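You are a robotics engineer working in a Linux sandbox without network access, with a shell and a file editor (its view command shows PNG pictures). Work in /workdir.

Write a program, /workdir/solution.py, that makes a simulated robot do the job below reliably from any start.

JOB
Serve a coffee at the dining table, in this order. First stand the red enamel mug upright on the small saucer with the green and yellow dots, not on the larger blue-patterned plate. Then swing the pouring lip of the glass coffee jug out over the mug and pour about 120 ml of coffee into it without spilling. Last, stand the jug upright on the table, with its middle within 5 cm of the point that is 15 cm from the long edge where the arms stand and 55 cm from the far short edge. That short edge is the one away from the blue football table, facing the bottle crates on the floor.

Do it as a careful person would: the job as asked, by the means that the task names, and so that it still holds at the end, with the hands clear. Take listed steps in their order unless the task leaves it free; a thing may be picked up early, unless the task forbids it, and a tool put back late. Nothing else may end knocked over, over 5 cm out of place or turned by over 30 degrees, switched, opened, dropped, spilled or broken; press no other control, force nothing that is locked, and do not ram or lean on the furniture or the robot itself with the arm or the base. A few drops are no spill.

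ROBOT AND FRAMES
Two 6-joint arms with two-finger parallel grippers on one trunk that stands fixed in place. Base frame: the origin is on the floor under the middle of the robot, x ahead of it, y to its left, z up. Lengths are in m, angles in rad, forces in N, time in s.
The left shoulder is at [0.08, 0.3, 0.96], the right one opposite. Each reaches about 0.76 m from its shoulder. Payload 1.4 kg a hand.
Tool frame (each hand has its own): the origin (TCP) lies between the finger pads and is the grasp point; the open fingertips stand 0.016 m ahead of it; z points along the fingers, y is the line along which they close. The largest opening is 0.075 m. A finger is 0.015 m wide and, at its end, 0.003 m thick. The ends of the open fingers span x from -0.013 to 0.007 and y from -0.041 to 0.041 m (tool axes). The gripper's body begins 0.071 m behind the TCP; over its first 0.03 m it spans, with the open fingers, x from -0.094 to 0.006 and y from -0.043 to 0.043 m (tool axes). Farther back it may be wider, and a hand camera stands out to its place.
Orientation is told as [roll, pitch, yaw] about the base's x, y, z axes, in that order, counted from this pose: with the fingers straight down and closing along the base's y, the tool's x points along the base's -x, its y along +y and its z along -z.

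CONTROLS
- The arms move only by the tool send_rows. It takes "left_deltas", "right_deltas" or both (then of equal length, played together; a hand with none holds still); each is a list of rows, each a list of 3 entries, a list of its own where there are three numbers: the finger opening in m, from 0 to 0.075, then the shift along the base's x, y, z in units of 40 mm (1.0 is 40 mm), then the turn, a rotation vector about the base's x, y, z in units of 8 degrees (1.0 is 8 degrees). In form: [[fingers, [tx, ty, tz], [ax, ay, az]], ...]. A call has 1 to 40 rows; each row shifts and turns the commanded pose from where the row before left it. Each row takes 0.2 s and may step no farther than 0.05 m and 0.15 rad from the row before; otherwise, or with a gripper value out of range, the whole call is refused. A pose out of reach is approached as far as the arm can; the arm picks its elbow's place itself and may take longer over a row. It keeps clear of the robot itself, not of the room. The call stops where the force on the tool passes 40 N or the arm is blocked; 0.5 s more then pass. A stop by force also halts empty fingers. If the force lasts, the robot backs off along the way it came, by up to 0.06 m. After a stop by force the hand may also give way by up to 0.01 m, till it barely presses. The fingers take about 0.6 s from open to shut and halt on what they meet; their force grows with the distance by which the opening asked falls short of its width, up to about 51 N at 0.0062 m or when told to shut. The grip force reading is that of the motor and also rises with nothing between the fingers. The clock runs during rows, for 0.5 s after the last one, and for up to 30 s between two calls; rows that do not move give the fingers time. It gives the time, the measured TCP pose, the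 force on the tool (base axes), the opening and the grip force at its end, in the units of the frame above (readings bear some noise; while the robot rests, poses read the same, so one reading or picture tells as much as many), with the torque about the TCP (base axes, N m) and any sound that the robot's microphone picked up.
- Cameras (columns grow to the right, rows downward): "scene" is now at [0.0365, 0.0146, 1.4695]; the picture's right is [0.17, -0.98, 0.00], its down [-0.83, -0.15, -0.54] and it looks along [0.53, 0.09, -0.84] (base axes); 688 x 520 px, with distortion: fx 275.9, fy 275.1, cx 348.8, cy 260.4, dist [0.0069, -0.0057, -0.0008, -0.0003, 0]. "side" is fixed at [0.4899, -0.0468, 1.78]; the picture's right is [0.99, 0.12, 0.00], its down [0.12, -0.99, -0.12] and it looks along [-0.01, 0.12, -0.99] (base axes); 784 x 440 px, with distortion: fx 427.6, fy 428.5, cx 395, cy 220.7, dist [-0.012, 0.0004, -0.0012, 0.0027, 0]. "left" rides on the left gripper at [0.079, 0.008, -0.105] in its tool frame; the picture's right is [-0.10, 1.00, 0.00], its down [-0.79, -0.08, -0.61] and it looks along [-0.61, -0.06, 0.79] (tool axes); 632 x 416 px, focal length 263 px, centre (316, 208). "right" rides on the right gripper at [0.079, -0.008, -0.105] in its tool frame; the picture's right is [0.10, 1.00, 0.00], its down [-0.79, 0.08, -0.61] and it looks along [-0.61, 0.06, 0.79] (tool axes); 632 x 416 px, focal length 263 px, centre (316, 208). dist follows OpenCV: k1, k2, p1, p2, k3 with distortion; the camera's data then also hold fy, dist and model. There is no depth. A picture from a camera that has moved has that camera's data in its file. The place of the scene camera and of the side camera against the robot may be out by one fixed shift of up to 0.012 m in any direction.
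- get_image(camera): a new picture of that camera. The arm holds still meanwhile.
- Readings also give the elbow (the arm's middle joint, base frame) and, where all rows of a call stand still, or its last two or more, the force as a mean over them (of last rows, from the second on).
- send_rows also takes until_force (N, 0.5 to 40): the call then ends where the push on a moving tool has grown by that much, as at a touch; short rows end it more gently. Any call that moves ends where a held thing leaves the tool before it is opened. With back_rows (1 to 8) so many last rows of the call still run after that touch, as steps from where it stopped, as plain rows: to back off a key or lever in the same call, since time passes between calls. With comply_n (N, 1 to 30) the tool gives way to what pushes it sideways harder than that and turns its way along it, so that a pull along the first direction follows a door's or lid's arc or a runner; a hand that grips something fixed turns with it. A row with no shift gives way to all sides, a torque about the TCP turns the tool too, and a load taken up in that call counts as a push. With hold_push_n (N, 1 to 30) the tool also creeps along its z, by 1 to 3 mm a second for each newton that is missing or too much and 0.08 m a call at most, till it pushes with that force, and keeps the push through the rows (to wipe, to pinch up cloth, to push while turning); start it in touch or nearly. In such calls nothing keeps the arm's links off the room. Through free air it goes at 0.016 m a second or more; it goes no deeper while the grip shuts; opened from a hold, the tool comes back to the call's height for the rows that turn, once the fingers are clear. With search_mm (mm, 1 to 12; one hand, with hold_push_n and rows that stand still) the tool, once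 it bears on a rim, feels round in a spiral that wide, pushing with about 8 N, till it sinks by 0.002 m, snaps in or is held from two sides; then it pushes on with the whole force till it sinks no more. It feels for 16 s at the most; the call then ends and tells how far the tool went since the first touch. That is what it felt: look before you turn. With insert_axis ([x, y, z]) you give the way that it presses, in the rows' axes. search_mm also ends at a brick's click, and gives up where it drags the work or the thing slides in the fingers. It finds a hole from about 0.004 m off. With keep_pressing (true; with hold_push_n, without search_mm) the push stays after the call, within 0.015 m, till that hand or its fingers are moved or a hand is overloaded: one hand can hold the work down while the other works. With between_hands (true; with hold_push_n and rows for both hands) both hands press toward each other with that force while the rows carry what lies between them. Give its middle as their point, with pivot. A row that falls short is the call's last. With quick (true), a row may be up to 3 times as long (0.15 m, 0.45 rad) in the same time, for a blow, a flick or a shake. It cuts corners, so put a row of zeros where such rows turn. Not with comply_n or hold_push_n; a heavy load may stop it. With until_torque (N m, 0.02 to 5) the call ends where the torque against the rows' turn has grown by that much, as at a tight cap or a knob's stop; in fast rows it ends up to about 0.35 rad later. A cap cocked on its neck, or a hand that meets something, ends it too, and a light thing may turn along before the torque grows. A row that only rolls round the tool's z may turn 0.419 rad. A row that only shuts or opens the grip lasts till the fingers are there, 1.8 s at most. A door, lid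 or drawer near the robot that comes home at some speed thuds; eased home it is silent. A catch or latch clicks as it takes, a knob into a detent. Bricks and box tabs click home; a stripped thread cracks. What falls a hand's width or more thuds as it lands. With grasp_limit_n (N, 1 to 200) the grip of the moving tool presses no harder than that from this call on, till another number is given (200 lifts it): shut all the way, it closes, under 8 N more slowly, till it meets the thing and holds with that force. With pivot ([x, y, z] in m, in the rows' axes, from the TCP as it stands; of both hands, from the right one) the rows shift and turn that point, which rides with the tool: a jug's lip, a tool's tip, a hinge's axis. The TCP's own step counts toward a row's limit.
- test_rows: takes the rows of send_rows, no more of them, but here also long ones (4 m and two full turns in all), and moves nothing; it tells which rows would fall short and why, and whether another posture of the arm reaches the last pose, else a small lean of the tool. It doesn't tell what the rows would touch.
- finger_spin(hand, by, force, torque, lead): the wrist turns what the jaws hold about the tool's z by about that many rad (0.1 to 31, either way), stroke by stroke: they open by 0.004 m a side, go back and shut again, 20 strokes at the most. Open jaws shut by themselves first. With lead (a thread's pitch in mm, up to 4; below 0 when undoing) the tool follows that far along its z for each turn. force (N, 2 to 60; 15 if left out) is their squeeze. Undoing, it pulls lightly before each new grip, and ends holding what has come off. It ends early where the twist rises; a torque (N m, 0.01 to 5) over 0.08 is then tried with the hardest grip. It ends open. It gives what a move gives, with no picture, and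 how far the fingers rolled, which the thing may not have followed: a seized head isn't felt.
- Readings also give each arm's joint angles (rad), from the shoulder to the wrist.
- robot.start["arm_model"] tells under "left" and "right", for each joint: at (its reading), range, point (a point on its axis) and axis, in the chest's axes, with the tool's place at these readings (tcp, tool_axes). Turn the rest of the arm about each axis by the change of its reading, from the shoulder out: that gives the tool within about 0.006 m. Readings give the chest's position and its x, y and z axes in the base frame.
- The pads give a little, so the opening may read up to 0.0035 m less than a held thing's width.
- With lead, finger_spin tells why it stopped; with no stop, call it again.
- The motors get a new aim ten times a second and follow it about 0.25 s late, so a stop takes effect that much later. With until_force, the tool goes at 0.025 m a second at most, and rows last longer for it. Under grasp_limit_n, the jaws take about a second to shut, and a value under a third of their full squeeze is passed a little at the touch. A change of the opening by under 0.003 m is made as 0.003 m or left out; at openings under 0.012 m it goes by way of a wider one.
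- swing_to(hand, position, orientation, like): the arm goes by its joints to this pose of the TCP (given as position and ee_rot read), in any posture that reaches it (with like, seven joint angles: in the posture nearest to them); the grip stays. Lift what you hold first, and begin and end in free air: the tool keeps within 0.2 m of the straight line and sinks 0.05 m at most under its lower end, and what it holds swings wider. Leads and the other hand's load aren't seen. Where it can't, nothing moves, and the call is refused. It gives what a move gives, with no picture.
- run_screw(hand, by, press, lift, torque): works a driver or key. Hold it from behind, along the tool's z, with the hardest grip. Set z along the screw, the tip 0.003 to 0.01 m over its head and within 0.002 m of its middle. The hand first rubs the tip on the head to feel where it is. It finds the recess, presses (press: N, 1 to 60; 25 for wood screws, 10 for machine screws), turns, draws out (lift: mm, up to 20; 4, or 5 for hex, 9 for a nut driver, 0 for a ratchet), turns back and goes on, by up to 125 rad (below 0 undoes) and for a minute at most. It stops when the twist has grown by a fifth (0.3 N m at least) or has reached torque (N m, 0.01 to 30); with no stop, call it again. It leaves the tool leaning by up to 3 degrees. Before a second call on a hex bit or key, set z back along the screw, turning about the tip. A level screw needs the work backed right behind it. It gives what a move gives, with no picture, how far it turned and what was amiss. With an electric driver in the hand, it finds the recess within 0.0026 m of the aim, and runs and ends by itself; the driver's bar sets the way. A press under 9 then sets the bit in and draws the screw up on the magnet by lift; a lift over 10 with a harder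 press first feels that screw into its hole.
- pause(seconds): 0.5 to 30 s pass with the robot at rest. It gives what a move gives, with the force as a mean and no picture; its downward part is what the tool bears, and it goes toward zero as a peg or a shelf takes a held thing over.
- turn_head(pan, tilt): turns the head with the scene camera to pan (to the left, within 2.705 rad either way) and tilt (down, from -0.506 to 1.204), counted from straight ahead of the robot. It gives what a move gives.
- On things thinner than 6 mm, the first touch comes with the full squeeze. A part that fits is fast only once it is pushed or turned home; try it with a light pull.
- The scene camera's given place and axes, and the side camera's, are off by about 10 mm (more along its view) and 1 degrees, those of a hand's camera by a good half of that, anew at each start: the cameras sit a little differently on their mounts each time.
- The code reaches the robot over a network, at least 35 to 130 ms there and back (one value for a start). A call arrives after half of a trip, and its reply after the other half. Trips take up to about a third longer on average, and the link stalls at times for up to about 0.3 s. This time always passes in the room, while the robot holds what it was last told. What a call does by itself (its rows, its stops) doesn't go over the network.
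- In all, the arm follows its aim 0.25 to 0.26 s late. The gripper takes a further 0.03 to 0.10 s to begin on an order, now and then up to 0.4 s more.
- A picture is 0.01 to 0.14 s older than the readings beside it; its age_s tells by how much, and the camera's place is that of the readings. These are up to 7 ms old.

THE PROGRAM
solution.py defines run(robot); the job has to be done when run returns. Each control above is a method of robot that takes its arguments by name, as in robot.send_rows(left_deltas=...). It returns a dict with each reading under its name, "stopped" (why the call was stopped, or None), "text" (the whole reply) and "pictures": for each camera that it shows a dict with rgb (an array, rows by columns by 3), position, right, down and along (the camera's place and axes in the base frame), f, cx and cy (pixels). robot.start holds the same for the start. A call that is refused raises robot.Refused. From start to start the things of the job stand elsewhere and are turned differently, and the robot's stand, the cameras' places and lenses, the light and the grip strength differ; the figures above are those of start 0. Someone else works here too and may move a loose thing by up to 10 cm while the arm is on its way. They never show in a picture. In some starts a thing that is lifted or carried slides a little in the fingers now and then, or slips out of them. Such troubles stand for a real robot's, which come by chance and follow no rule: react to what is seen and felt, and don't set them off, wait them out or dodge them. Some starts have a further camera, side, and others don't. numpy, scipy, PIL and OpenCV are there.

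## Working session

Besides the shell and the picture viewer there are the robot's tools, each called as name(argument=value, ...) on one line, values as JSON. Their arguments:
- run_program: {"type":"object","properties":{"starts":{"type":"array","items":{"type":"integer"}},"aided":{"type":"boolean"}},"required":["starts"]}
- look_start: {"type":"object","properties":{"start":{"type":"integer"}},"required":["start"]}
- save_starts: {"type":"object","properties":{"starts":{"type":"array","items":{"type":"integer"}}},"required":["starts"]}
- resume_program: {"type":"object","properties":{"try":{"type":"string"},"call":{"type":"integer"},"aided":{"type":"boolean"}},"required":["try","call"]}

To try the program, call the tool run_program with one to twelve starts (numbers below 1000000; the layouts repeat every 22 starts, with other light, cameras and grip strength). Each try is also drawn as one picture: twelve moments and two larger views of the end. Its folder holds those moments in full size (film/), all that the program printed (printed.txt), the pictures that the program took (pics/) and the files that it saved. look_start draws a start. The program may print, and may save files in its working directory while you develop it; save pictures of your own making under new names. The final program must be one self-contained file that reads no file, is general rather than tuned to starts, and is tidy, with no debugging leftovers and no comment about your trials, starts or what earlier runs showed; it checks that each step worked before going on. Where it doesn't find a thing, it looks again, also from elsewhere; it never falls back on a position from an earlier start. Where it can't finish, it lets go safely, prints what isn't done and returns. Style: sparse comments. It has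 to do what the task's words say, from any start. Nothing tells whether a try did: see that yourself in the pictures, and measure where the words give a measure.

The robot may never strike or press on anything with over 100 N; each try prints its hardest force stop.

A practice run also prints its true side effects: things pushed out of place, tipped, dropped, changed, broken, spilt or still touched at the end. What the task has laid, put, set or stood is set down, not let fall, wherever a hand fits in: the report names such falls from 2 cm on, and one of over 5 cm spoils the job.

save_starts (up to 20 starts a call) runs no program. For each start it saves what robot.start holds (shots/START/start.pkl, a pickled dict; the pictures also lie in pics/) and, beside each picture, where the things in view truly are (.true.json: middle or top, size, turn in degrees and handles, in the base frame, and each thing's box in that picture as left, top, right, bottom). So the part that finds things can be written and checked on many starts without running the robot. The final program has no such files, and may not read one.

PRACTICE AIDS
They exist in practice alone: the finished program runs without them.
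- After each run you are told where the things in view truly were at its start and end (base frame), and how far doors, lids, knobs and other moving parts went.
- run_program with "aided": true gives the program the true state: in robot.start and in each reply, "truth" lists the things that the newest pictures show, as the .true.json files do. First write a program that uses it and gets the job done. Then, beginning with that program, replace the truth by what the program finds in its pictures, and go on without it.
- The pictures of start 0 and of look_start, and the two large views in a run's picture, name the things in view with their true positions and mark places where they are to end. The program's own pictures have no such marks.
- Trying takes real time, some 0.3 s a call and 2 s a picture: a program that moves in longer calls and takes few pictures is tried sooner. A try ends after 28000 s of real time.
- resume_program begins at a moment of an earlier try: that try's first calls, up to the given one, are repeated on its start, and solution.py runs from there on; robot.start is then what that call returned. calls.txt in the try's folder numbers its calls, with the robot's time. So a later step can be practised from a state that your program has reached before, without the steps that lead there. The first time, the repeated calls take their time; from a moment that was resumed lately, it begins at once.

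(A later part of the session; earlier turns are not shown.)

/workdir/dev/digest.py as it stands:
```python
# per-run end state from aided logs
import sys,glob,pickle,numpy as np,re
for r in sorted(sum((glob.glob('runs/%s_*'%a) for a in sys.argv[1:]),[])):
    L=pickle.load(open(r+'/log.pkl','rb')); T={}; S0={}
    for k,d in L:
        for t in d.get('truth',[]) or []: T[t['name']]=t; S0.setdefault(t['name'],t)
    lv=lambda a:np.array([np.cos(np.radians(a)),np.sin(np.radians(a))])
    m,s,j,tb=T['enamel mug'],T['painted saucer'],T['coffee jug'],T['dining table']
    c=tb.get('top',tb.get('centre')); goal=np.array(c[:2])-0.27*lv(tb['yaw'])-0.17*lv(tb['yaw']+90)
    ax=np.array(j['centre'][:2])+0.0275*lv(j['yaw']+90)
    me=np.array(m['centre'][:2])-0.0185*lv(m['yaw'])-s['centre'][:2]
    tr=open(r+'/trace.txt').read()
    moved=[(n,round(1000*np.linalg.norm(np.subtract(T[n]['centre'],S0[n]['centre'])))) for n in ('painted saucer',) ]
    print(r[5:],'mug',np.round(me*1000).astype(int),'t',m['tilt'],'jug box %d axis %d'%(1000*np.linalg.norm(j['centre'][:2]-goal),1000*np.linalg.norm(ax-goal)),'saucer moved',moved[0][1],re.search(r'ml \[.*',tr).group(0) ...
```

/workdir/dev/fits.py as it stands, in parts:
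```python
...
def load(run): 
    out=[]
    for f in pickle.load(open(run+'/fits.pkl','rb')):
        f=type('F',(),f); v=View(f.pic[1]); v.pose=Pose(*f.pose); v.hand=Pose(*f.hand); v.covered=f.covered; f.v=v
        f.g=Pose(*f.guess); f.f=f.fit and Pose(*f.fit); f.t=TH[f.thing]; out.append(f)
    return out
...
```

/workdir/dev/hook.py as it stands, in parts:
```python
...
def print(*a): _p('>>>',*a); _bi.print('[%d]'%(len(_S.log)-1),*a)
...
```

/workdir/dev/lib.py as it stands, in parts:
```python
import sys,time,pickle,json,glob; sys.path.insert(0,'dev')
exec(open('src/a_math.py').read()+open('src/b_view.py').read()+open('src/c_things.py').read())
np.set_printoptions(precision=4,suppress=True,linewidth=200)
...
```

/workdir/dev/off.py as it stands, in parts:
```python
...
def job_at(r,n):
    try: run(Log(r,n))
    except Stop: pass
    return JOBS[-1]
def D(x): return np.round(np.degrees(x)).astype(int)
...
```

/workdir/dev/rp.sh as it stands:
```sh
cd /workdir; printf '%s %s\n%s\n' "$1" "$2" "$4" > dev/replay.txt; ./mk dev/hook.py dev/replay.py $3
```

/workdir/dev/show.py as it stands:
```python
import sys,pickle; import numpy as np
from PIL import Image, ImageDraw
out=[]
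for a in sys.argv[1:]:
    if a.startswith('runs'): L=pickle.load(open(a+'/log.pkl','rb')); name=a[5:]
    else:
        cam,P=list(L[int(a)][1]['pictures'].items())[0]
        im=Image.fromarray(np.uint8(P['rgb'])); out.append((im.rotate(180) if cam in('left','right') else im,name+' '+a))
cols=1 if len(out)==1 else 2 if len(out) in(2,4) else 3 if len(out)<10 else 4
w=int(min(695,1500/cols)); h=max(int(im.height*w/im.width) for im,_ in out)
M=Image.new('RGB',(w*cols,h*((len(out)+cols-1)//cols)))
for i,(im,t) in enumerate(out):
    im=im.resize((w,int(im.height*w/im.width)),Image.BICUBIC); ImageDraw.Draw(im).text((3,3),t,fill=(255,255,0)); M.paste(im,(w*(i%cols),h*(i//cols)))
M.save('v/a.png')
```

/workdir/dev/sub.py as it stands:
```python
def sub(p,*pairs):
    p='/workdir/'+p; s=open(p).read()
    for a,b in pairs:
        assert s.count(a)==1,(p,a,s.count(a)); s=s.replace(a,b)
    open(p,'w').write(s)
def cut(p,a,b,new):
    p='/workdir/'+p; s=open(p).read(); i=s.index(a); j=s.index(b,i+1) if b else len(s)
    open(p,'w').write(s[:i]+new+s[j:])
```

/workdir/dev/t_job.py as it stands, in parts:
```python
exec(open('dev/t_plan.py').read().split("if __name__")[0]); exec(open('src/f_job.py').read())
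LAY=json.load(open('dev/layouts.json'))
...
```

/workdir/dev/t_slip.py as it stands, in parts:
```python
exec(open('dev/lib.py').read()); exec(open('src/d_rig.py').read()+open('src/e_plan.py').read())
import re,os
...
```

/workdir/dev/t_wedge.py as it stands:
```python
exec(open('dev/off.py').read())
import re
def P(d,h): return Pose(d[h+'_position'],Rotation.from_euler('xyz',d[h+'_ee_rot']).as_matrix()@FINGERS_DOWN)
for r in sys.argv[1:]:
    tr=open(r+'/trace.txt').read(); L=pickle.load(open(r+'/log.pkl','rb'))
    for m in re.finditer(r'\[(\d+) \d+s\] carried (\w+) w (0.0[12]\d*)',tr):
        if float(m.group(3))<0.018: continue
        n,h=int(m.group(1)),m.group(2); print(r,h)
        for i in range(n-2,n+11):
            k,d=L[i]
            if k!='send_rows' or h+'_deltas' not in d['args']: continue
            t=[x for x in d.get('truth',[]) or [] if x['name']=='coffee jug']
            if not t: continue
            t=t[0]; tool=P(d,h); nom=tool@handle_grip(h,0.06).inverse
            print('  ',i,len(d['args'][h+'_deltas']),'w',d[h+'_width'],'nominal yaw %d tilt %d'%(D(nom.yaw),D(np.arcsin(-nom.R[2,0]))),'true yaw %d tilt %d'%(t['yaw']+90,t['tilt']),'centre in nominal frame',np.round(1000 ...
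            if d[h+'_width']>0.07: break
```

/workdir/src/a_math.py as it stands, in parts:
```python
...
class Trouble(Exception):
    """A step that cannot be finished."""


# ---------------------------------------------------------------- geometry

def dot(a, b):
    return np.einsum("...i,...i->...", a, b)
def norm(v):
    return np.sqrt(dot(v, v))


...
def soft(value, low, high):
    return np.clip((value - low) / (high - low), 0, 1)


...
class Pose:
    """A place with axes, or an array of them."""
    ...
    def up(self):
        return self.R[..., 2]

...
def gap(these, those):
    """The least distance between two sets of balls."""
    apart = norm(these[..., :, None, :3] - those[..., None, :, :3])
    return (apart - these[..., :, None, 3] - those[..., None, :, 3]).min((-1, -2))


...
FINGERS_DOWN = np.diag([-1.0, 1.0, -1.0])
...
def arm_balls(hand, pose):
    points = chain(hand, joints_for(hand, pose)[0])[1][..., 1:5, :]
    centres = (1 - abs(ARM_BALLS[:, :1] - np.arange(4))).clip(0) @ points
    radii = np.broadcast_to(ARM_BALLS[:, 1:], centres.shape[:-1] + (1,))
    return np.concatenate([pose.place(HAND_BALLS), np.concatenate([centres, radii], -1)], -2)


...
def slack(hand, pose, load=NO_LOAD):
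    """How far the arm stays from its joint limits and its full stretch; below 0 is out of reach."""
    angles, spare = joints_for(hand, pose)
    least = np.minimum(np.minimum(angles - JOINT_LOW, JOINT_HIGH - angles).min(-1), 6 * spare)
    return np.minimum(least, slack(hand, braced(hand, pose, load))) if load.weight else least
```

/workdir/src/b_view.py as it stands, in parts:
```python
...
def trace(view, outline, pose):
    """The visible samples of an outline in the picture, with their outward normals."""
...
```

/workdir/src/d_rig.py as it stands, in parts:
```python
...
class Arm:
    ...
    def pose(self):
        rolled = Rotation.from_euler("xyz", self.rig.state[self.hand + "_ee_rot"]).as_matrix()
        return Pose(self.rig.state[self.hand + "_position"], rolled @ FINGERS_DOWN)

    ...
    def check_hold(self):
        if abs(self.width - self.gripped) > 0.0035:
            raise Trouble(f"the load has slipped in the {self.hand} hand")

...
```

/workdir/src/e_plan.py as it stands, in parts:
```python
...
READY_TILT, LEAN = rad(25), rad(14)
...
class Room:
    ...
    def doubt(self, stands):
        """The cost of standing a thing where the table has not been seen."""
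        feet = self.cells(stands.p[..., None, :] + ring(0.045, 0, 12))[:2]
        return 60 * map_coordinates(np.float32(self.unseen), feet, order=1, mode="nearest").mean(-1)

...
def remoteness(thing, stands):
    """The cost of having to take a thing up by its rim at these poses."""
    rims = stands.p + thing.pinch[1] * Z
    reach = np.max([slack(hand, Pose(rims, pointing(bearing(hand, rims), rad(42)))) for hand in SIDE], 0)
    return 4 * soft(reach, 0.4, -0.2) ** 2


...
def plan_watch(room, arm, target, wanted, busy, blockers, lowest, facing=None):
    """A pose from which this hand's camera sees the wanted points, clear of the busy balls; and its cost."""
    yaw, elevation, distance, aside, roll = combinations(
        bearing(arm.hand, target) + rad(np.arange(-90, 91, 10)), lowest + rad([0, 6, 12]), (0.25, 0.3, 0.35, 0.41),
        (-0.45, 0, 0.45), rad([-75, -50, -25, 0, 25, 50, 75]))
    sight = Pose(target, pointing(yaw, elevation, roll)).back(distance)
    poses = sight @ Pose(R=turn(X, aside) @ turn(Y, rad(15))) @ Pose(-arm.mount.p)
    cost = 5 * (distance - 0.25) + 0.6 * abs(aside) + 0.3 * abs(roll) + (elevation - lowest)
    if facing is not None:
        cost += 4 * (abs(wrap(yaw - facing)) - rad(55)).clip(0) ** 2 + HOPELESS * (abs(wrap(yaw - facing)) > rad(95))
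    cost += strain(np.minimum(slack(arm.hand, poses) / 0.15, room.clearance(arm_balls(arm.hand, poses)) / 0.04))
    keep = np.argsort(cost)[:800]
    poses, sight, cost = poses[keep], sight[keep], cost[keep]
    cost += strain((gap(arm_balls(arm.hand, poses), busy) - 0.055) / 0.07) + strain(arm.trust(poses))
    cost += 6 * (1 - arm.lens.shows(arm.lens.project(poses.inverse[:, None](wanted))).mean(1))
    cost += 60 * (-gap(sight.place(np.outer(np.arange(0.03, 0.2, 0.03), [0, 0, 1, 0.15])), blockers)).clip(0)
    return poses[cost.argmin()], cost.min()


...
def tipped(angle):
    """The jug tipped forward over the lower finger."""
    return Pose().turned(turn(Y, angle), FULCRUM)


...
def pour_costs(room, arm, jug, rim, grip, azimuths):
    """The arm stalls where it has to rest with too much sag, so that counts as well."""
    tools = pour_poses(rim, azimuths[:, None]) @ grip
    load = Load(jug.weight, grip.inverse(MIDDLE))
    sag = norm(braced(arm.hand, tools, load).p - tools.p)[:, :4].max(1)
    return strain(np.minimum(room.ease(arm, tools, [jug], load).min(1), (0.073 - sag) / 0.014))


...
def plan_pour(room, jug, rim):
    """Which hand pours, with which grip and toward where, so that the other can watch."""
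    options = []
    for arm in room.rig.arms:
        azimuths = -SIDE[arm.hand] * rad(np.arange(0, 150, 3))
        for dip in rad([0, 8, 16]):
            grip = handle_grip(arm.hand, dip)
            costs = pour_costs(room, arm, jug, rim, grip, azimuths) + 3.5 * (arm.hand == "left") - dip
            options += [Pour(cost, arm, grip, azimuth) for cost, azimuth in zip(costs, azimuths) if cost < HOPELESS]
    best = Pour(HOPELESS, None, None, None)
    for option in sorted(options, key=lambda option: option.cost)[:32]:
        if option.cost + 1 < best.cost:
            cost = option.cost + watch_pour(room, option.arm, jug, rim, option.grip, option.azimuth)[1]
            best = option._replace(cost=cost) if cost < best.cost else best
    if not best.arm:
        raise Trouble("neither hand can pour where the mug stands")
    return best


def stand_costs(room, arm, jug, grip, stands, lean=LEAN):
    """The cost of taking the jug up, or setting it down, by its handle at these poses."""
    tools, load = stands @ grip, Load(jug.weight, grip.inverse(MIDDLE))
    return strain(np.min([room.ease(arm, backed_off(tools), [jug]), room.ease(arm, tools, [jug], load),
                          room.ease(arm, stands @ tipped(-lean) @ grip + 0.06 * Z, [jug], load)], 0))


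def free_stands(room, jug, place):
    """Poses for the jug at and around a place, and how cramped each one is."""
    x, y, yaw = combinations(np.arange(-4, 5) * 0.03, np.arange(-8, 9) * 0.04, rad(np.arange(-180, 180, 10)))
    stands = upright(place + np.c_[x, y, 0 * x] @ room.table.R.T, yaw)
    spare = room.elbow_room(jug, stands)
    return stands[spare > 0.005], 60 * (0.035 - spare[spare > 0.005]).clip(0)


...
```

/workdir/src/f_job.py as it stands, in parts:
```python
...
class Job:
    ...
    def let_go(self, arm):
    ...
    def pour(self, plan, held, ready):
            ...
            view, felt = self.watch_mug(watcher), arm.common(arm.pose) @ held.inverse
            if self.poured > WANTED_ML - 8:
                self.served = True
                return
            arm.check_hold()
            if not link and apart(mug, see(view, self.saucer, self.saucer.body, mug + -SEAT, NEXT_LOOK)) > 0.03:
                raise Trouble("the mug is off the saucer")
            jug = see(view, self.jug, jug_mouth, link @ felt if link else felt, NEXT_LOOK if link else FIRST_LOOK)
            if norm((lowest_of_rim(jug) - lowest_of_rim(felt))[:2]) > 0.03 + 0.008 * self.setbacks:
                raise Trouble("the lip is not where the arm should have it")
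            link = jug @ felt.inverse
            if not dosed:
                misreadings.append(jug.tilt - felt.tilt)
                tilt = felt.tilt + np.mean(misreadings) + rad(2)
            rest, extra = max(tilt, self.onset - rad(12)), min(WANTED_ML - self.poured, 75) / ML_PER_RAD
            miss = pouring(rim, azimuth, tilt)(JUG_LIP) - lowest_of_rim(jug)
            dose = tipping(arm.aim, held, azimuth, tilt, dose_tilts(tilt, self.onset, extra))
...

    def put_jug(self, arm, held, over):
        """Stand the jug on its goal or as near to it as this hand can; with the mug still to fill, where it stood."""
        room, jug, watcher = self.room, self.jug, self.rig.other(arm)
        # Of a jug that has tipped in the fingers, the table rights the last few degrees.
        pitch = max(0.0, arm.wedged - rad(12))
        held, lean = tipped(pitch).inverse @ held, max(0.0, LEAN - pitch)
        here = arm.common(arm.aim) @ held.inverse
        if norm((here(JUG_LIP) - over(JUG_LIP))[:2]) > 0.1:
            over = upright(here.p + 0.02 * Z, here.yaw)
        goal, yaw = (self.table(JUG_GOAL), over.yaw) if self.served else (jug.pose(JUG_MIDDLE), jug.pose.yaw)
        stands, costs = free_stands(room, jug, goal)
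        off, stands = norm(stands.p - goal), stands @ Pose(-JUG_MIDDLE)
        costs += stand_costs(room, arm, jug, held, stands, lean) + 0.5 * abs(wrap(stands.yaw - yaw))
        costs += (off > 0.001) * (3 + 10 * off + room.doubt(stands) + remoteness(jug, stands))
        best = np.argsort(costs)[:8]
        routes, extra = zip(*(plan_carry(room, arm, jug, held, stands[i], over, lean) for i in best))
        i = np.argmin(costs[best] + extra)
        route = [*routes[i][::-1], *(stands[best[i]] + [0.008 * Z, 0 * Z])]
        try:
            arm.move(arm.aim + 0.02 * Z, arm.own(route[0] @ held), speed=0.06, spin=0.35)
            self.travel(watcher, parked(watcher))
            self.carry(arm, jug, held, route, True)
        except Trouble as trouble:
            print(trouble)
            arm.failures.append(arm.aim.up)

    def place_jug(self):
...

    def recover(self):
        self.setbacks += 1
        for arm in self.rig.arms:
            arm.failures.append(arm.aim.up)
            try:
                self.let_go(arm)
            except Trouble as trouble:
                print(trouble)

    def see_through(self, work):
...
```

```bash
cd /workdir && sed -n '5,40p' runs/069_start88/trace.txt | grep -v "see mug" | cut -c1-200; grep -B4 -A3 "fell short" runs/069_start92/trace.txt | cut -c1-200; grep -B6 -A1 "not sound" runs/069_start93/trace.txt | cut -c1-200; python dev/digest.py 069
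```

```text
[13 11s] shift mug left cost 0.5 dip 50 head -60 -> (0.504 0.040 0.768 y33 t0) True
[24 30s] took mug left w 0.007 off [ 5  1 -3] [0. 1. 0.] offset [-11   3  -5]
[25 36s] carried left w 0.007 err [2 1 6] [-1. -1. -0.] gap 3 F [-8.0, 8.9, -3.3]
[27 40s]   see saucer q0.72 [  3 -14  -3] y0 t1.8 [-10  20  32]
[28 43s] !! [('left ', 'row 4 (row 4: the arm would meet the other arm; short by 0.003 m and 0.017 rad)')]
[31 53s] carried left w 0.0359 err [ -3   1 -10] [1. 0. 0.] gap 11 F [-0.1, -0.5, -1.7]
[31 53s] >>> the left arm fell short with its load
[34 62s] survey mug(0.465 0.288 0.760 y-33 t0) saucer(0.503 0.040 0.760 y0 t0) jug(0.687 -0.144 0.760 y36 t0) goal [ 0.748 -0.129] depth 45.6
[34 62s] shift mug left cost 0.4 dip 50 head -15 -> (0.503 0.040 0.768 y42 t0) True
[47 81s] took mug left w 0.007 off [ 4 -1  0] [-0.  0. -0.] offset [-6 -1 -4]
[48 87s] carried left w 0.007 err [0 2 0] [-0. -0.  0.] gap 9 F [-2.6, 3.6, -1.3]
[50 92s]   see saucer q0.69 [ 12 -14   3] y0 t1.9 [-14  17  26]
[51 94s] !! [('left ', 'row 1 (row 1: the arm would meet the other arm; short by 0.004 m and 0.017 rad)')]
[54 104s] carried left w 0.0359 err [ 2  0 -7] [ 1. -0.  0.] gap 7 F [6.6, 0.9, -0.9]
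[54 104s] >>> the left arm fell short with its load
[57 113s] survey mug(0.464 0.290 0.760 y-39 t0) saucer(0.503 0.040 0.760 y0 t0) jug(0.687 -0.144 0.760 y36 t0) goal [ 0.748 -0.129] depth 45.9
[57 113s] shift mug left cost 0.7 dip 58 head 88 -> (0.503 0.040 0.768 y-114 t0) True
[71 131s] took mug left w 0.0059 off [0 3 0] [-1.  1. -4.] offset [ 1 -2  4]
[72 137s] carried left w 0.0059 err [0 2 0] [ 1. -1.  0.] gap 12 F [-2.0, 2.0, -1.5]
[99 196s]   see jug q0.46 [-1 -2 -2] y-1 t5.5
[99 196s] took jug left w 0.0148 off [ 0 -3  2] [ 1. -2.  1.] offset [  9 -15  12]
[100 203s] !! [('left ', 'row 30 (row 30: joint 4 at its end (1 is at the shoulder); short by 0.01 m and 0.017 rad)')]
[104 218s] carried left w 0.0365 err [ -1   3 -13] [ 2.  1. -0.] gap 14 F [3.0, -2.8, -2.7]
[104 218s] >>> the left arm fell short with its load
[106 225s] survey mug(0.526 0.187 0.768 y-6 t0) saucer(0.522 0.196 0.760 y-6 t0) jug(0.646 -0.145 0.760 y-71 t0) goal [ 0.559 -0.166] depth 44.0
[106 225s] plan left cost 8.3 az -48 dip 7
[108 235s]   see jug q0.57 [  5 -24  12] y-3 t4.1
[96 183s] shift jug right cost 2.1 dip 41 head 16 -> (0.626 -0.221 0.760 y15 t0) True
[98 191s]   see jug q0.64 [1 5 6] y0 t1.8
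[101 194s]   see jug q0.51 [-1 -1 -1] y0 t1.7
[103 196s]   see jug q0.59 [ 0 -1 -1] y-1 t2.2
[107 200s]   see jug q0.59 [ 2 -1  0] y1 t2.4
[109 202s]   see jug q0.43 [-7  6  3] y-3 t4.4
[109 202s] >>> the grip on the jug is not sound
[113 211s] survey mug(0.554 0.101 0.768 y-9 t0) saucer(0.551 0.112 0.760 y0 t0) jug(0.712 -0.264 0.760 y12 t0) goal [ 0.613 -0.225] depth 33.4
069_start108 mug [-7  5] t 0 jug box 5 axis 24 saucer moved 0 ml [0, 92] 113
069_start88 mug [-2 -1] t 0 jug box 18 axis 10 saucer moved 0 ml [0, 71] 122
069_start89 mug [-10  -5] t 0 jug box 158 axis 178 saucer moved 0 ml [] 0
069_start90 mug [ 0 -8] t 0 jug box 104 axis 132 saucer moved 0 ml [] 0
069_start91 mug [-3 -7] t 0 jug box 10 axis 17 saucer moved 0 ml [0, 63] 124
069_start92 mug [ -5 -10] t 0 jug box 25 axis 5 saucer moved 0 ml [0, 90] 121
069_start93 mug [ -5 -10] t 0 jug box 35 axis 13 saucer moved 0 ml [0, 79] 114
069_start94 mug [-2 -8] t 0 jug box 9 axis 21 saucer moved 0 ml [0, 62] 114
069_start95 mug [ 0 -7] t 0 jug box 5 axis 24 saucer moved 0 ml [0, 64] 121
069_start96 mug [-1 -9] t 0 jug box 30 axis 8 saucer moved 0 ml [0, 60] 126
069_start97 mug [-7 -7] t 0 jug box 20 axis 16 saucer moved 0 ml [0, 80, 110] 121
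069_start98 mug [-7 -7] t 0 jug box 16 axis 19 saucer moved 0 ml [0, 74] 116
```

```bash
cd /workdir && cat > dev/t_meet.py <<'EOF'
exec(open('dev/off.py').read())
def P(d,h): return Pose(d[h+'_position'],Rotation.from_euler('xyz',d[h+'_ee_rot']).as_matrix()@FINGERS_DOWN)
ok=[]
for r in sorted(glob.glob('runs/0[5-9]*_start*')):
    try: L=pickle.load(open(r+'/log.pkl','rb'))
    except: continue
    for i,(k,d) in enumerate(L):
        if k!='send_rows': continue
        bl,br=arm_balls('left',P(d,'left')),arm_balls('right',P(d,'right'))
        g=norm(bl[:,None,:3]-br[None,:,:3])-bl[:,None,3]-br[None,:,3]
        meet=any('other arm' in str(v) for key,v in d.items() if 'reach' in key)
        a=np.unravel_index(g.argmin(),g.shape)
        if meet: print(r[5:],i,'gap %.3f'%g.min(),[int(x) for x in a],'tcp gap %.3f'%norm(P(d,'left').p-P(d,'right').p),'up',P(d,'left').up.round(1),P(d,'right').up.round(1))
        elif g.min()<0.09: ok.append((round(g.min(),3),r[5:],i,int(a[0]),int(a[1])))
ok.sort(); seen=set()
for o in ok:
    if o[1] not in seen: seen.add(o[1]); print(o)
    if len(seen)>12: break
EOF
python dev/t_meet.py
```

```text
050_start13 48 gap 0.060 [2, 0] tcp gap 0.176 up [ 0.7  0.2 -0.6] [ 0.1  0.7 -0.7]
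050_start13 56 gap 0.054 [6, 1] tcp gap 0.188 up [ 0.6  0.2 -0.7] [ 0.1  0.7 -0.7]
050_start21 50 gap 0.066 [6, 2] tcp gap 0.189 up [ 0.5  0.4 -0.8] [ 0.1  0.7 -0.7]
055_start33 32 gap 0.031 [2, 0] tcp gap 0.124 up [ 0.5  0.4 -0.8] [-0.1  0.8 -0.6]
063_start3 52 gap 0.052 [2, 0] tcp gap 0.175 up [ 0.8  0.1 -0.6] [ 0.2  0.6 -0.7]
065_start71 35 gap 0.039 [6, 2] tcp gap 0.194 up [ 0.4  0.6 -0.8] [ 0.1  0.7 -0.7]
069_start88 28 gap 0.034 [2, 0] tcp gap 0.145 up [ 0.6  0.2 -0.8] [ 0.1  0.7 -0.7]
069_start88 51 gap 0.074 [7, 2] tcp gap 0.232 up [ 0.3  0.5 -0.8] [ 0.3  0.6 -0.7]
(np.float64(0.027), '061_start43', 38, 2, 0)
(np.float64(0.027), '063_start6', 60, 2, 0)
(np.float64(0.032), '064_start55', 38, 9, 6)
(np.float64(0.036), '067_start79', 43, 2, 0)
(np.float64(0.043), '055_start33', 30, 2, 0)
(np.float64(0.045), '064_start57', 41, 2, 0)
(np.float64(0.047), '063_start11', 52, 2, 2)
(np.float64(0.049), '065_start69', 34, 2, 0)
(np.float64(0.051), '061_start44', 29, 2, 0)
(np.float64(0.052), '065_start73', 48, 2, 0)
(np.float64(0.053), '050_start13', 50, 6, 1)
(np.float64(0.054), '063_start3', 61, 2, 1)
(np.float64(0.055), '055_start39', 61, 0, 0)
```

```bash
cd /workdir && cat > dev/t_seatw.py <<'EOF'
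exec(open('dev/off.py').read())
_pw=plan_watch
def plan_watch(room,arm,target,wanted,busy,blockers,lowest,facing=None):
    if facing is None:
        out=[]
        for extra in (0,0.03):
            p,c=_pw(room,arm,target,wanted,busy+[0,0,0,extra],blockers,lowest)
            cam=p(arm.mount.p)-target
            out.append('cost %.1f d %.2f el %d gap %.3f slack %.2f'%(c,norm(cam),D(np.arcsin(cam[2]/norm(cam))),gap(arm_balls(arm.hand,p),busy),slack(arm.hand,p)))
        builtins.print(R[5:],arm.hand,' | '.join(out)); raise Stop
print=lambda *a:0
for R in sorted(glob.glob('runs/069_*'))+sorted(glob.glob('runs/067_*'))[1:-1]:
    try: job_at(R,80)
    except AssertionError as e: builtins.print(R,'diverged')
EOF
python dev/t_seatw.py
```

```text
069_start108 left cost 5.2 d 0.35 el 32 gap 0.070 slack 0.22 | cost 66.9 d 0.35 el 32 gap 0.070 slack 0.22
069_start88 right cost 9.1 d 0.35 el 32 gap 0.057 slack 0.46 | cost 75.5 d 0.35 el 32 gap 0.057 slack 0.46
069_start89 right cost 0.8 d 0.41 el 32 gap 0.126 slack 0.90 | cost 0.9 d 0.41 el 32 gap 0.139 slack 0.31
069_start90 right cost 0.5 d 0.35 el 32 gap 0.124 slack 0.35 | cost 1.1 d 0.35 el 32 gap 0.129 slack 0.22
069_start91 right cost 6.9 d 0.35 el 32 gap 0.064 slack 0.16 | cost 70.6 d 0.35 el 32 gap 0.064 slack 0.16
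069_start92 right cost 7.0 d 0.41 el 32 gap 0.064 slack 0.13 | cost 70.9 d 0.41 el 32 gap 0.064 slack 0.13
069_start93 right cost 2.2 d 0.41 el 32 gap 0.088 slack 0.24 | cost 8.8 d 0.41 el 32 gap 0.088 slack 0.24
069_start94 right cost 0.6 d 0.35 el 32 gap 0.117 slack 0.22 | cost 0.8 d 0.41 el 32 gap 0.160 slack 0.35
069_start95 right cost 0.6 d 0.35 el 32 gap 0.110 slack 0.15 | cost 0.8 d 0.41 el 32 gap 0.159 slack 0.90
069_start96 right cost 0.7 d 0.35 el 32 gap 0.109 slack 0.25 | cost 3.2 d 0.35 el 32 gap 0.109 slack 0.25
069_start97 right cost 0.5 d 0.35 el 32 gap 0.145 slack 0.23 | cost 0.5 d 0.35 el 32 gap 0.145 slack 0.23
069_start98 right cost 1.1 d 0.41 el 32 gap 0.102 slack 0.25 | cost 4.7 d 0.41 el 32 gap 0.102 slack 0.25
067_start77 right cost 1.1 d 0.35 el 32 gap 0.101 slack 0.14 | cost 4.8 d 0.35 el 32 gap 0.101 slack 0.14
067_start78 right cost 0.5 d 0.35 el 32 gap 0.123 slack 0.37 | cost 0.8 d 0.35 el 32 gap 0.149 slack 0.23
067_start79 right cost 63.1 d 0.35 el 32 gap 0.048 slack 0.49 | cost 83.3 d 0.35 el 32 gap 0.048 slack 0.49
067_start80 right cost 0.5 d 0.35 el 32 gap 0.132 slack 0.61 | cost 0.7 d 0.35 el 32 gap 0.141 slack 0.20
067_start81 right cost 0.5 d 0.35 el 32 gap 0.127 slack 0.31 | cost 0.8 d 0.35 el 32 gap 0.138 slack 0.30
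067_start82 right cost 4.3 d 0.35 el 32 gap 0.074 slack 0.16 | cost 64.7 d 0.35 el 32 gap 0.074 slack 0.16
067_start83 right cost 0.8 d 0.41 el 32 gap 0.121 slack 0.23 | cost 1.8 d 0.41 el 32 gap 0.121 slack 0.23
067_start84 right cost 0.5 d 0.35 el 32 gap 0.118 slack 0.37 | cost 1.2 d 0.35 el 32 gap 0.127 slack 0.22
067_start85 right cost 0.5 d 0.35 el 32 gap 0.117 slack 0.23 | cost 1.9 d 0.35 el 32 gap 0.119 slack 0.33
067_start86 right cost 0.5 d 0.35 el 32 gap 0.113 slack 0.14 | cost 2.2 d 0.35 el 32 gap 0.116 slack 0.19
```

```bash
cd /workdir && python - <<'EOF'
exec(open('dev/sub.py').read())
sub('src/e_plan.py',('keep = np.argsort(cost)[:800]','keep = cost < cost.min() + 6'))
EOF
sed -i "s/p,c=_pw(/t0=time.time(); p,c=_pw(/; s/slack %.2f'%(c,/slack %.2f t%.1f'%(c,/; s/slack(arm.hand,p)))/slack(arm.hand,p),time.time()-t0))/; s/for extra in (0,0.03)/for extra in (0,0.02)/" dev/t_seatw.py; python dev/t_seatw.py
```

```text
069_start108 left cost 1.0 d 0.41 el 32 gap 0.109 slack 0.39 t0.1 | cost 1.4 d 0.41 el 32 gap 0.135 slack 0.26 t0.1
069_start88 right cost 1.2 d 0.35 el 32 gap 0.119 slack 0.39 t0.1 | cost 1.3 d 0.41 el 32 gap 0.139 slack 0.17 t0.1
069_start89 right cost 0.8 d 0.41 el 32 gap 0.126 slack 0.90 t0.1 | cost 0.8 d 0.41 el 32 gap 0.139 slack 0.31 t0.1
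069_start90 right cost 0.5 d 0.35 el 32 gap 0.124 slack 0.35 t0.1 | cost 0.7 d 0.35 el 32 gap 0.129 slack 0.22 t0.1
069_start91 right cost 1.1 d 0.41 el 32 gap 0.126 slack 0.27 t0.1 | cost 1.2 d 0.41 el 32 gap 0.134 slack 0.18 t0.1
069_start92 right cost 1.7 d 0.41 el 32 gap 0.112 slack 0.10 t0.1 | cost 2.6 d 0.41 el 32 gap 0.112 slack 0.10 t0.1
069_start93 right cost 1.1 d 0.41 el 32 gap 0.121 slack 0.17 t0.1 | cost 1.3 d 0.41 el 32 gap 0.144 slack 0.17 t0.1
069_start94 right cost 0.6 d 0.35 el 32 gap 0.117 slack 0.22 t0.1 | cost 0.8 d 0.41 el 32 gap 0.152 slack 0.63 t0.1
069_start95 right cost 0.6 d 0.35 el 32 gap 0.110 slack 0.15 t0.1 | cost 0.8 d 0.41 el 32 gap 0.156 slack 1.03 t0.1
069_start96 right cost 0.7 d 0.35 el 32 gap 0.109 slack 0.25 t0.1 | cost 0.8 d 0.41 el 32 gap 0.153 slack 0.18 t0.1
069_start97 right cost 0.5 d 0.35 el 32 gap 0.134 slack 0.48 t0.1 | cost 0.5 d 0.35 el 32 gap 0.145 slack 0.23 t0.1
069_start98 right cost 1.0 d 0.41 el 32 gap 0.112 slack 0.31 t0.1 | cost 1.1 d 0.41 el 32 gap 0.137 slack 0.22 t0.1
067_start77 right cost 1.0 d 0.35 el 32 gap 0.122 slack 0.23 t0.1 | cost 1.2 d 0.41 el 32 gap 0.138 slack 0.18 t0.1
067_start78 right cost 0.5 d 0.35 el 32 gap 0.123 slack 0.37 t0.1 | cost 0.7 d 0.35 el 32 gap 0.136 slack 0.20 t0.1
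067_start79 right cost 1.2 d 0.41 el 32 gap 0.121 slack 0.16 t0.1 | cost 1.4 d 0.41 el 32 gap 0.135 slack 0.19 t0.1
067_start80 right cost 0.5 d 0.35 el 32 gap 0.129 slack 0.79 t0.1 | cost 0.5 d 0.35 el 32 gap 0.133 slack 0.38 t0.1
067_start81 right cost 0.5 d 0.35 el 32 gap 0.127 slack 0.31 t0.1 | cost 0.6 d 0.35 el 32 gap 0.138 slack 0.30 t0.1
067_start82 right cost 0.9 d 0.41 el 32 gap 0.108 slack 0.20 t0.1 | cost 1.2 d 0.41 el 32 gap 0.137 slack 0.19 t0.1
067_start83 right cost 0.8 d 0.41 el 32 gap 0.121 slack 0.23 t0.1 | cost 1.0 d 0.41 el 32 gap 0.129 slack 0.25 t0.1
067_start84 right cost 0.5 d 0.35 el 32 gap 0.118 slack 0.37 t0.1 | cost 0.8 d 0.35 el 32 gap 0.127 slack 0.22 t0.1
067_start85 right cost 0.5 d 0.35 el 32 gap 0.117 slack 0.23 t0.1 | cost 0.8 d 0.41 el 32 gap 0.151 slack 0.55 t0.1
067_start86 right cost 0.5 d 0.35 el 32 gap 0.113 slack 0.14 t0.1 | cost 0.8 d 0.41 el 32 gap 0.146 slack 0.66 t0.1
```

```bash
cd /workdir && python - <<'EOF'
exec(open('dev/sub.py').read())
sub('src/a_math.py',('''    """A step that cannot be finished."""
''','''    """A step that cannot be finished."""


class Slip(Trouble):
    """A load has moved in the fingers, which says nothing against the arm's pose."""
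'''))
sub('src/d_rig.py',('raise Trouble(f"the load has slipped','raise Slip(f"the load has slipped'))
sub('src/e_plan.py',('return 4 * soft(reach, 0.4, -0.2) ** 2','return 4 * soft(reach, 0.4, -0.2) ** 2 + 12 * soft(reach, 0, -0.2)'),
('''            costs = pour_costs(room, arm, jug, rim, grip, azimuths) + 3.5 * (arm.hand == "left") - dip
''','''            costs = pour_costs(room, arm, jug, rim, grip, azimuths) + fetch_costs(room, arm, jug, grip, jug.pose)
            costs += 3.5 * (arm.hand == "left") - dip
'''),
('''def free_stands(room, jug, place):''','''def fetch_costs(room, arm, jug, grip, stands):
    """The cost of getting hold of the jug at these poses, by its handle or else by its rim."""
    return np.minimum(stand_costs(room, arm, jug, grip, stands), remoteness(jug, stands))


def free_stands(room, jug, place):'''))
sub('src/f_job.py',('> 0.03 + 0.008 * self.setbacks','> 0.045 + 0.005 * self.setbacks'),
('''    def put_jug(self, arm, held, over):''','''    def put_jug(self, arm, grip, over):'''),
('''        pitch = max(0.0, arm.wedged - rad(12))
        held, lean = tipped(pitch).inverse @ held, max(0.0, LEAN - pitch)
''','''        pitch = np.clip(arm.wedged - rad(12), 0, LEAN)
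        held, lean = tipped(pitch).inverse @ grip, LEAN - pitch
'''),
('''        costs += (off > 0.001) * (3 + 10 * off + room.doubt(stands) + remoteness(jug, stands))
''','''        again = remoteness(jug, stands) if self.served else fetch_costs(room, arm, jug, grip, stands)
        costs += (off > 0.001) * (3 + 10 * off + room.doubt(stands) + again)
'''),
('''    def recover(self):
        self.setbacks += 1
        for arm in self.rig.arms:
            arm.failures.append(arm.aim.up)
            try:
                self.let_go(arm)
            except Trouble as trouble:
                print(trouble)
''','''    def recover(self, trouble):
        print(trouble)
        self.setbacks += 1
        for arm in self.rig.arms:
            if not isinstance(trouble, Slip):
                arm.failures.append(arm.aim.up)
            try:
                self.let_go(arm)
            except Trouble as further:
                print(further)
'''),
('''                print(trouble)
                self.recover()
''','''                self.recover(trouble)
'''))
EOF
cat dev/replay.py; python dev/t_job.py > /tmp/job_c.txt 2>&1; grep -o "[0-9.]*s$" /tmp/job_c.txt | sort -n | tail -3; sed -i 's/ [0-9.]*s$//' /tmp/job_c.txt; diff /tmp/job_b.txt /tmp/job_c.txt | grep "^[<>]" | head -60
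```

```text
class Replay:
    def __init__(s,robot,run,n):
        s._r=robot; s._log=_pk.load(open('/workdir/'+run+'/log.pkl','rb')); s._n=n; s._i=0; s.start=s._log[0][1]; s.Refused=robot.Refused
    def __getattr__(s,name):
        def g(**k):
            s._i+=1
            if s._i>s._n: return getattr(s._r,name)(**k)
            kind,d=s._log[s._i]
            assert kind==('pic' if name=='get_image' else name),(s._i,kind,name)
            if name=='send_rows':
                for key in k:
                    a,b=[np.array([[r[0],*r[1],*r[2]] for r in x[key]]) for x in (k,d['args'])]
                    if a.shape!=b.shape or abs(a-b).max()>0.02: _bi.print('replay differs at',s._i)
            return {x:y for x,y in d.items() if x!='args'}
        return g
_ARGS=open('/workdir/dev/replay.txt').read().split('\n')
_run2=run
def run(robot):
    r,n=_ARGS[0].split(); _run2(Replay(robot,r,int(n)))
2.0s
2.0s
2.0s
<   shift jug right cost 4.0 dip 48 head 80 -> (0.59 -0.19 110) True
<   carry right from (0.58 -0.17 110) 0.05 to (0.53 -0.05 60) slack 0.24
>   shift jug right cost 4.1 dip 48 head 40 -> (0.62 -0.19 110) True
>   carry right from (0.61 -0.17 110) 0.05 to (0.53 -0.05 60) slack 0.33
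<   shift jug right cost 8.1 dip 56 head -99 -> (0.59 -0.38 71) False
<   shift jug right cost 1.1 dip 48 head 16 -> (0.65 -0.42 80) True
<   carry right from (0.65 -0.41 80) 0.05 to (0.48 -0.20 48) slack 0.29
>   shift jug right cost 8.2 dip 48 head -94 -> (0.60 -0.40 52) False
>   shift jug right cost 1.3 dip 48 head -13 -> (0.66 -0.40 80) True
>   carry right from (0.66 -0.38 80) 0.05 to (0.48 -0.20 48) slack 0.29
<   carry right from (0.51 0.06 63) 0.17 to (0.72 -0.30 10) slack 0.21
<   shift jug right cost 2.5 dip 41 head 11 -> (0.60 -0.26 10) True
>   carry right from (0.51 0.06 63) 0.17 to (0.72 -0.34 20) slack 0.23
>   shift jug right cost 2.7 dip 41 head 11 -> (0.60 -0.26 20) True
<   shift mug left cost 0.5 dip 50 head -44 -> (0.52 0.03 33) True
>   shift mug left cost 0.5 dip 50 head -70 -> (0.52 0.03 33) True
<   pour right cost 1.6 az 66 dip 7 watch 1.4 at 109 el 47 d 0.41
>   pour right cost 2.2 az 66 dip 7 watch 1.4 at 109 el 47 d 0.41
```

```bash
cd /workdir && sh dev/rp.sh runs/067_start76 77
```

```text
(no output)
```

resume_program(try="067_start76", call=77, aided=true)

```text
start 76: the program ran to its end; ended at 299 s after 60 calls; force stops 0; side effects: none; picture: runs/070_start76/film.png
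truly, at the start (base frame, m): enamel mug middle [0.643, 0.286, 0.799], turned -29.0 degrees; painted saucer middle [0.544, 0.082, 0.772], turned 98.0 degrees; coffee jug middle [0.593, -0.212, 0.812], turned 74.0 degrees; four-six domino middle [0.623, -0.525, 0.765], turned 146.0 degrees; blue-rimmed glass middle [0.725, 0.47, 0.818], turned 10.0 degrees; six-six domino middle [0.702, -0.514, 0.765], turned -169.0 degrees; blank-one domino middle [0.628, -0.606, 0.765], turned -111.0 degrees; one-three domino middle [0.71, -0.598, 0.765], turned 95.0 degrees
truly, at the end (base frame, m): enamel mug middle [0.557, 0.071, 0.807], turned -14.0 degrees; painted saucer middle [0.544, 0.082, 0.772], turned 98.0 degrees; coffee jug middle [0.627, -0.325, 0.812], turned 23.0 degrees; dining table top [0.9, -0.15, 0.76], turned 0.0 degrees
[83] the load has slipped in the right hand
[99] the jug is not where it was expected
[137] END cpu 41 ml [0, 54] 119
```

```bash
cd /workdir && python dev/t_wedge.py runs/070_start76; sed -n '/^\[7[5-9] /,$p' runs/070_start76/trace.txt | grep -v "  ml\|see mug\|see saucer" | cut -c1-200 | head -32
```

```text
runs/070_start76 right
   75 4 w 0.0154 nominal yaw 116 tilt -1 true yaw 117 tilt 1 centre in nominal frame [-24  12  63] [0.696, -0.151, 0.813]
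   77 31 w 0.0256 nominal yaw 59 tilt -18 true yaw 55 tilt 17 centre in nominal frame [-45  -4  45] [0.529, -0.001, 0.968]
   79 6 w 0.0253 nominal yaw 59 tilt -19 true yaw 55 tilt 16 centre in nominal frame [-45  -3  45] [0.529, 0.001, 0.975]
   81 29 w 0.0253 nominal yaw 39 tilt -19 true yaw 34 tilt 16 centre in nominal frame [-45  -5  49] [0.698, -0.157, 0.829]
   82 4 w 0.0362 nominal yaw 39 tilt -16 true yaw 26 tilt 0 centre in nominal frame [-47  -9  50] [0.695, -0.165, 0.812]
   83 8 w 0.0362 nominal yaw 39 tilt -14 true yaw 23 tilt 0 centre in nominal frame [-21 -93  61] [0.694, -0.166, 0.812]
   84 32 w 0.0749 nominal yaw -48 tilt 20 true yaw 23 tilt 0 centre in nominal frame [  67 -105 -477] [0.694, -0.166, 0.812]
[76 127s]   see jug q0.52 [ 0 -2  2] y0 t3.7
[76 127s] took jug right w 0.0154 off [ 2  4 -2] [-2. -2. -0.] offset [ 24  -3 -10]
[77 134s] carried right w 0.0256 err [ 1 -2 15] [ 2. -1.  0.] gap 45 F [-2.5, -3.5, -3.4]
[83 176s] carried right w 0.0362 err [ 0 -2 -7] [-0.  1.  0.] gap 8 F [4.1, 2.5, -3.5]
[83 176s] >>> the load has slipped in the right hand
[85 183s] survey mug(0.539 0.077 0.768 y-15 t0) saucer(0.534 0.085 0.760 y-15 t0) jug(0.710 -0.153 0.760 y24 t0) goal [ 0.623 -0.315] depth 41.1
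[85 183s] plan right cost 3.9 az 60 dip 0
[85 183s] shift jug right cost 6.2 dip 41 head 25 -> (0.710 -0.273 0.760 y20 t0) True
[87 191s]   see jug q0.66 [  6  -6 -11] y1 t3.1
[91 196s]   see jug q0.58 [4 1 3] y0 t2.5
[95 201s]   see jug q0.58 [5 2 1] y-1 t2.7
[96 202s] !! [('right', 'row 1 (row 1: the arm is stretched; short by 0.006 m and 0.0 rad)')]
[97 203s] !! [('right', 'row 2 (row 2: the arm is stretched; short by 0.008 m and 0.0 rad)')]
[98 204s] !! [('right', 'row 2 (row 2: the arm is stretched; short by 0.009 m and 0.017 rad)')]
[99 204s]   see FAIL jug q0.14
[99 204s] >>> the jug is not where it was expected
[102 211s] survey mug(0.538 0.078 0.768 y-15 t0) saucer(0.534 0.084 0.760 y-15 t0) jug(0.686 -0.139 0.760 y48 t0) goal [ 0.623 -0.315] depth 40.6
[102 211s] plan right cost 3.2 az 60 dip 0
[104 220s]   see jug q0.60 [ 13  -5 -18] y0 t2.9
[108 226s]   see jug q0.64 [ 3 -1  2] y0 t3.4
[111 229s]   see jug q0.52 [0 0 2] y0 t2.0
[114 232s]   see jug q0.44 [0 0 0] y0 t2.5
[116 234s]   see jug q0.45 [-1 -3  1] y0 t2.8
[116 234s] took jug right w 0.015 off [ 4  4 -1] [-1. -2.  1.] offset [ 15  -9 -14]
[117 241s] carried right w 0.015 err [ 5  6 26] [ 2. -1.  1.] gap 34 F [1.3, 0.3, -5.3]
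[120 249s]   lip q0.41 [  8  -5 130] tilt 24.3 guess 24.3 true [  6  -1 132] tilt 25
[122 254s]   lip q0.55 [-4 -4 80] tilt 41.5 guess 43.2 true [-4 -3 78] tilt 44
[124 256s]   lip q0.59 [-5 -7 68] tilt 44.3 guess 43.0 true [-4 -4 68] tilt 45
[124 256s] dose 75.0 had 0.0 onset 57.9 rest 46.2 felt 44.8 seen 44.3 true 45 w 0.015 gap 21 az 60 slack 0.15
[126 262s]   lip q0.56 [-5 -3 59] tilt 45.2 guess 45.2 true [-5  0 59] tilt 46
[128 264s]   lip q0.53 [-5 -8 61] tilt 50.9 guess 51.1 true [-5 -4 62] tilt 52
[128 264s] dose 66.0 had 54.4 onset 65.1 rest 53.1 felt 51.7 seen 50.9 true 52 w 0.015 gap 23 az 60 slack 0.13
```

```bash
cd /workdir && python - <<'EOF'
import pickle,numpy as np
np.set_printoptions(precision=3,suppress=True)
L=pickle.load(open('runs/070_start76/log.pkl','rb'))
for i in range(92,102):
    k,d=L[i]
    if k!='send_rows': continue
    t=[x for x in d.get('truth',[]) or [] if x['name']=='coffee jug']
    rows=list(d['args'].values())[0]
    print(i,len(rows),np.sum([r[1] for r in rows],0)*40,np.sum([r[2] for r in rows],0)*8,d['right_position'],d['right_ee_rot'],d['right_contact_force'],d['right_joint angles'][3],[(x['centre'],x['yaw'],x['tilt']) for x in t])
EOF
python dev/show.py runs/070_start76 95 99
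```

```text
92 5 [ 14.701   9.079 -14.625] [ 0.419 -1.313  0.227] [0.7055, -0.1147, 0.8654] [0.291, -0.799, 0.042] [-0.4, -0.2, 1.0] 0.387 [([0.694, -0.166, 0.812], -67.0, 0)]
93 3 [-2.899  0.779 -9.825] [-0.108  1.244  0.115] [0.7027, -0.1141, 0.8496] [0.286, -0.772, 0.047] [6.9, 1.1, -1.1] 0.335 [([0.694, -0.166, 0.812], -67.0, 0)]
94 2 [-0.099  0.179  5.975] [ 0.164 -0.293  0.029] [0.7033, -0.1142, 0.851] [0.286, -0.775, 0.045] [4.1, -0.1, -1.3] 0.358 [([0.694, -0.166, 0.812], -66.0, 0)]
96 3 [ 12.208   7.693 -11.407] [ 0.089  0.031 -0.429] [0.7078, -0.112, 0.8709] [0.298, -0.808, 0.037] [-3.1, -2.3, 1.6] 0.286 [([0.694, -0.166, 0.812], -66.0, 0)]
97 6 [  7.708   5.493 -31.307] [-0.465  1.902 -0.459] [0.7147, -0.1102, 0.8766] [0.307, -0.846, 0.028] [-2.8, -1.9, 2.8] 0.281 [([0.694, -0.166, 0.812], -66.0, 0)]
98 6 [  0.808   3.693 -37.007] [-0.873  4.069 -0.324] [0.699, -0.1137, 0.8283] [0.276, -0.739, 0.051] [5.8, 1.3, -3.3] 0.3 [([0.694, -0.166, 0.812], -66.0, 0)]
100 8 [-40.545 -25.263  72.573] [0. 0. 0.] [0.672, -0.1307, 0.9222] [0.304, -0.82, 0.029] [-5.4, -0.9, -3.0] 0.897 [([0.677, -0.162, 0.813], -41.0, 1)]
101 19 [-448.455 -331.037   69.127] [  5.135  35.704 -59.498] [0.216, -0.4671, 0.986] [0.016, -0.134, -0.852] [2.9, -1.6, 2.1] 1.901 [([0.677, -0.161, 0.812], -41.0, 0)]
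```

View /workdir/v/a.png

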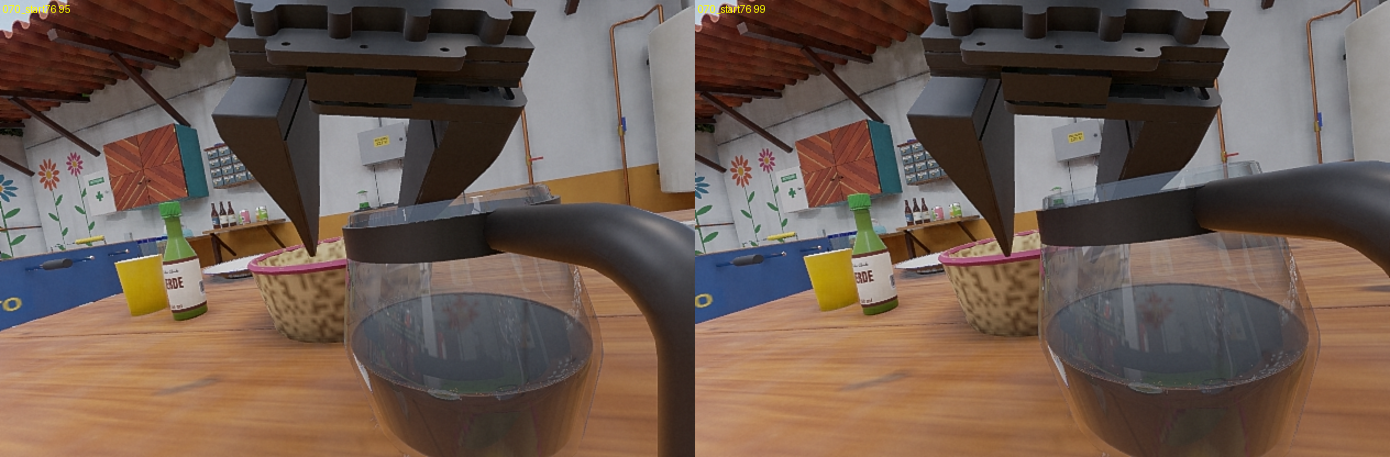

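```bash
cd /workdir && python - <<'EOF'
import glob,re,numpy as np
A=[];B=[]
for r in sorted(glob.glob('runs/06[4579]_*')):
    last={}
    for m in re.finditer(r'took (\w+) (\w+) w (\S+) .*offset \[(.*?)\]',open(r+'/trace.txt').read()):
        o=np.array(m.group(4).split(),float); h=m.group(2)
        if h in last: A.append(o); B.append(last[h])
        last[h]=o
A,B=np.array(A),np.array(B)
print(len(A),'mean',A.mean(0).round(1),'rms',np.sqrt((A**2).mean(0)).round(1))
for k in (0.5,0.75,1): print(k,np.sqrt(((A-k*B)**2).mean(0)).round(1))
EOF
```

```text
85 mean [ 3.2 -4.   2.7] rms [12.3 12.2  8.6]
0.5 [8.7 7.7 6. ]
0.75 [8.1 6.6 4.9]
1 [8.6 6.7 4.2]
```

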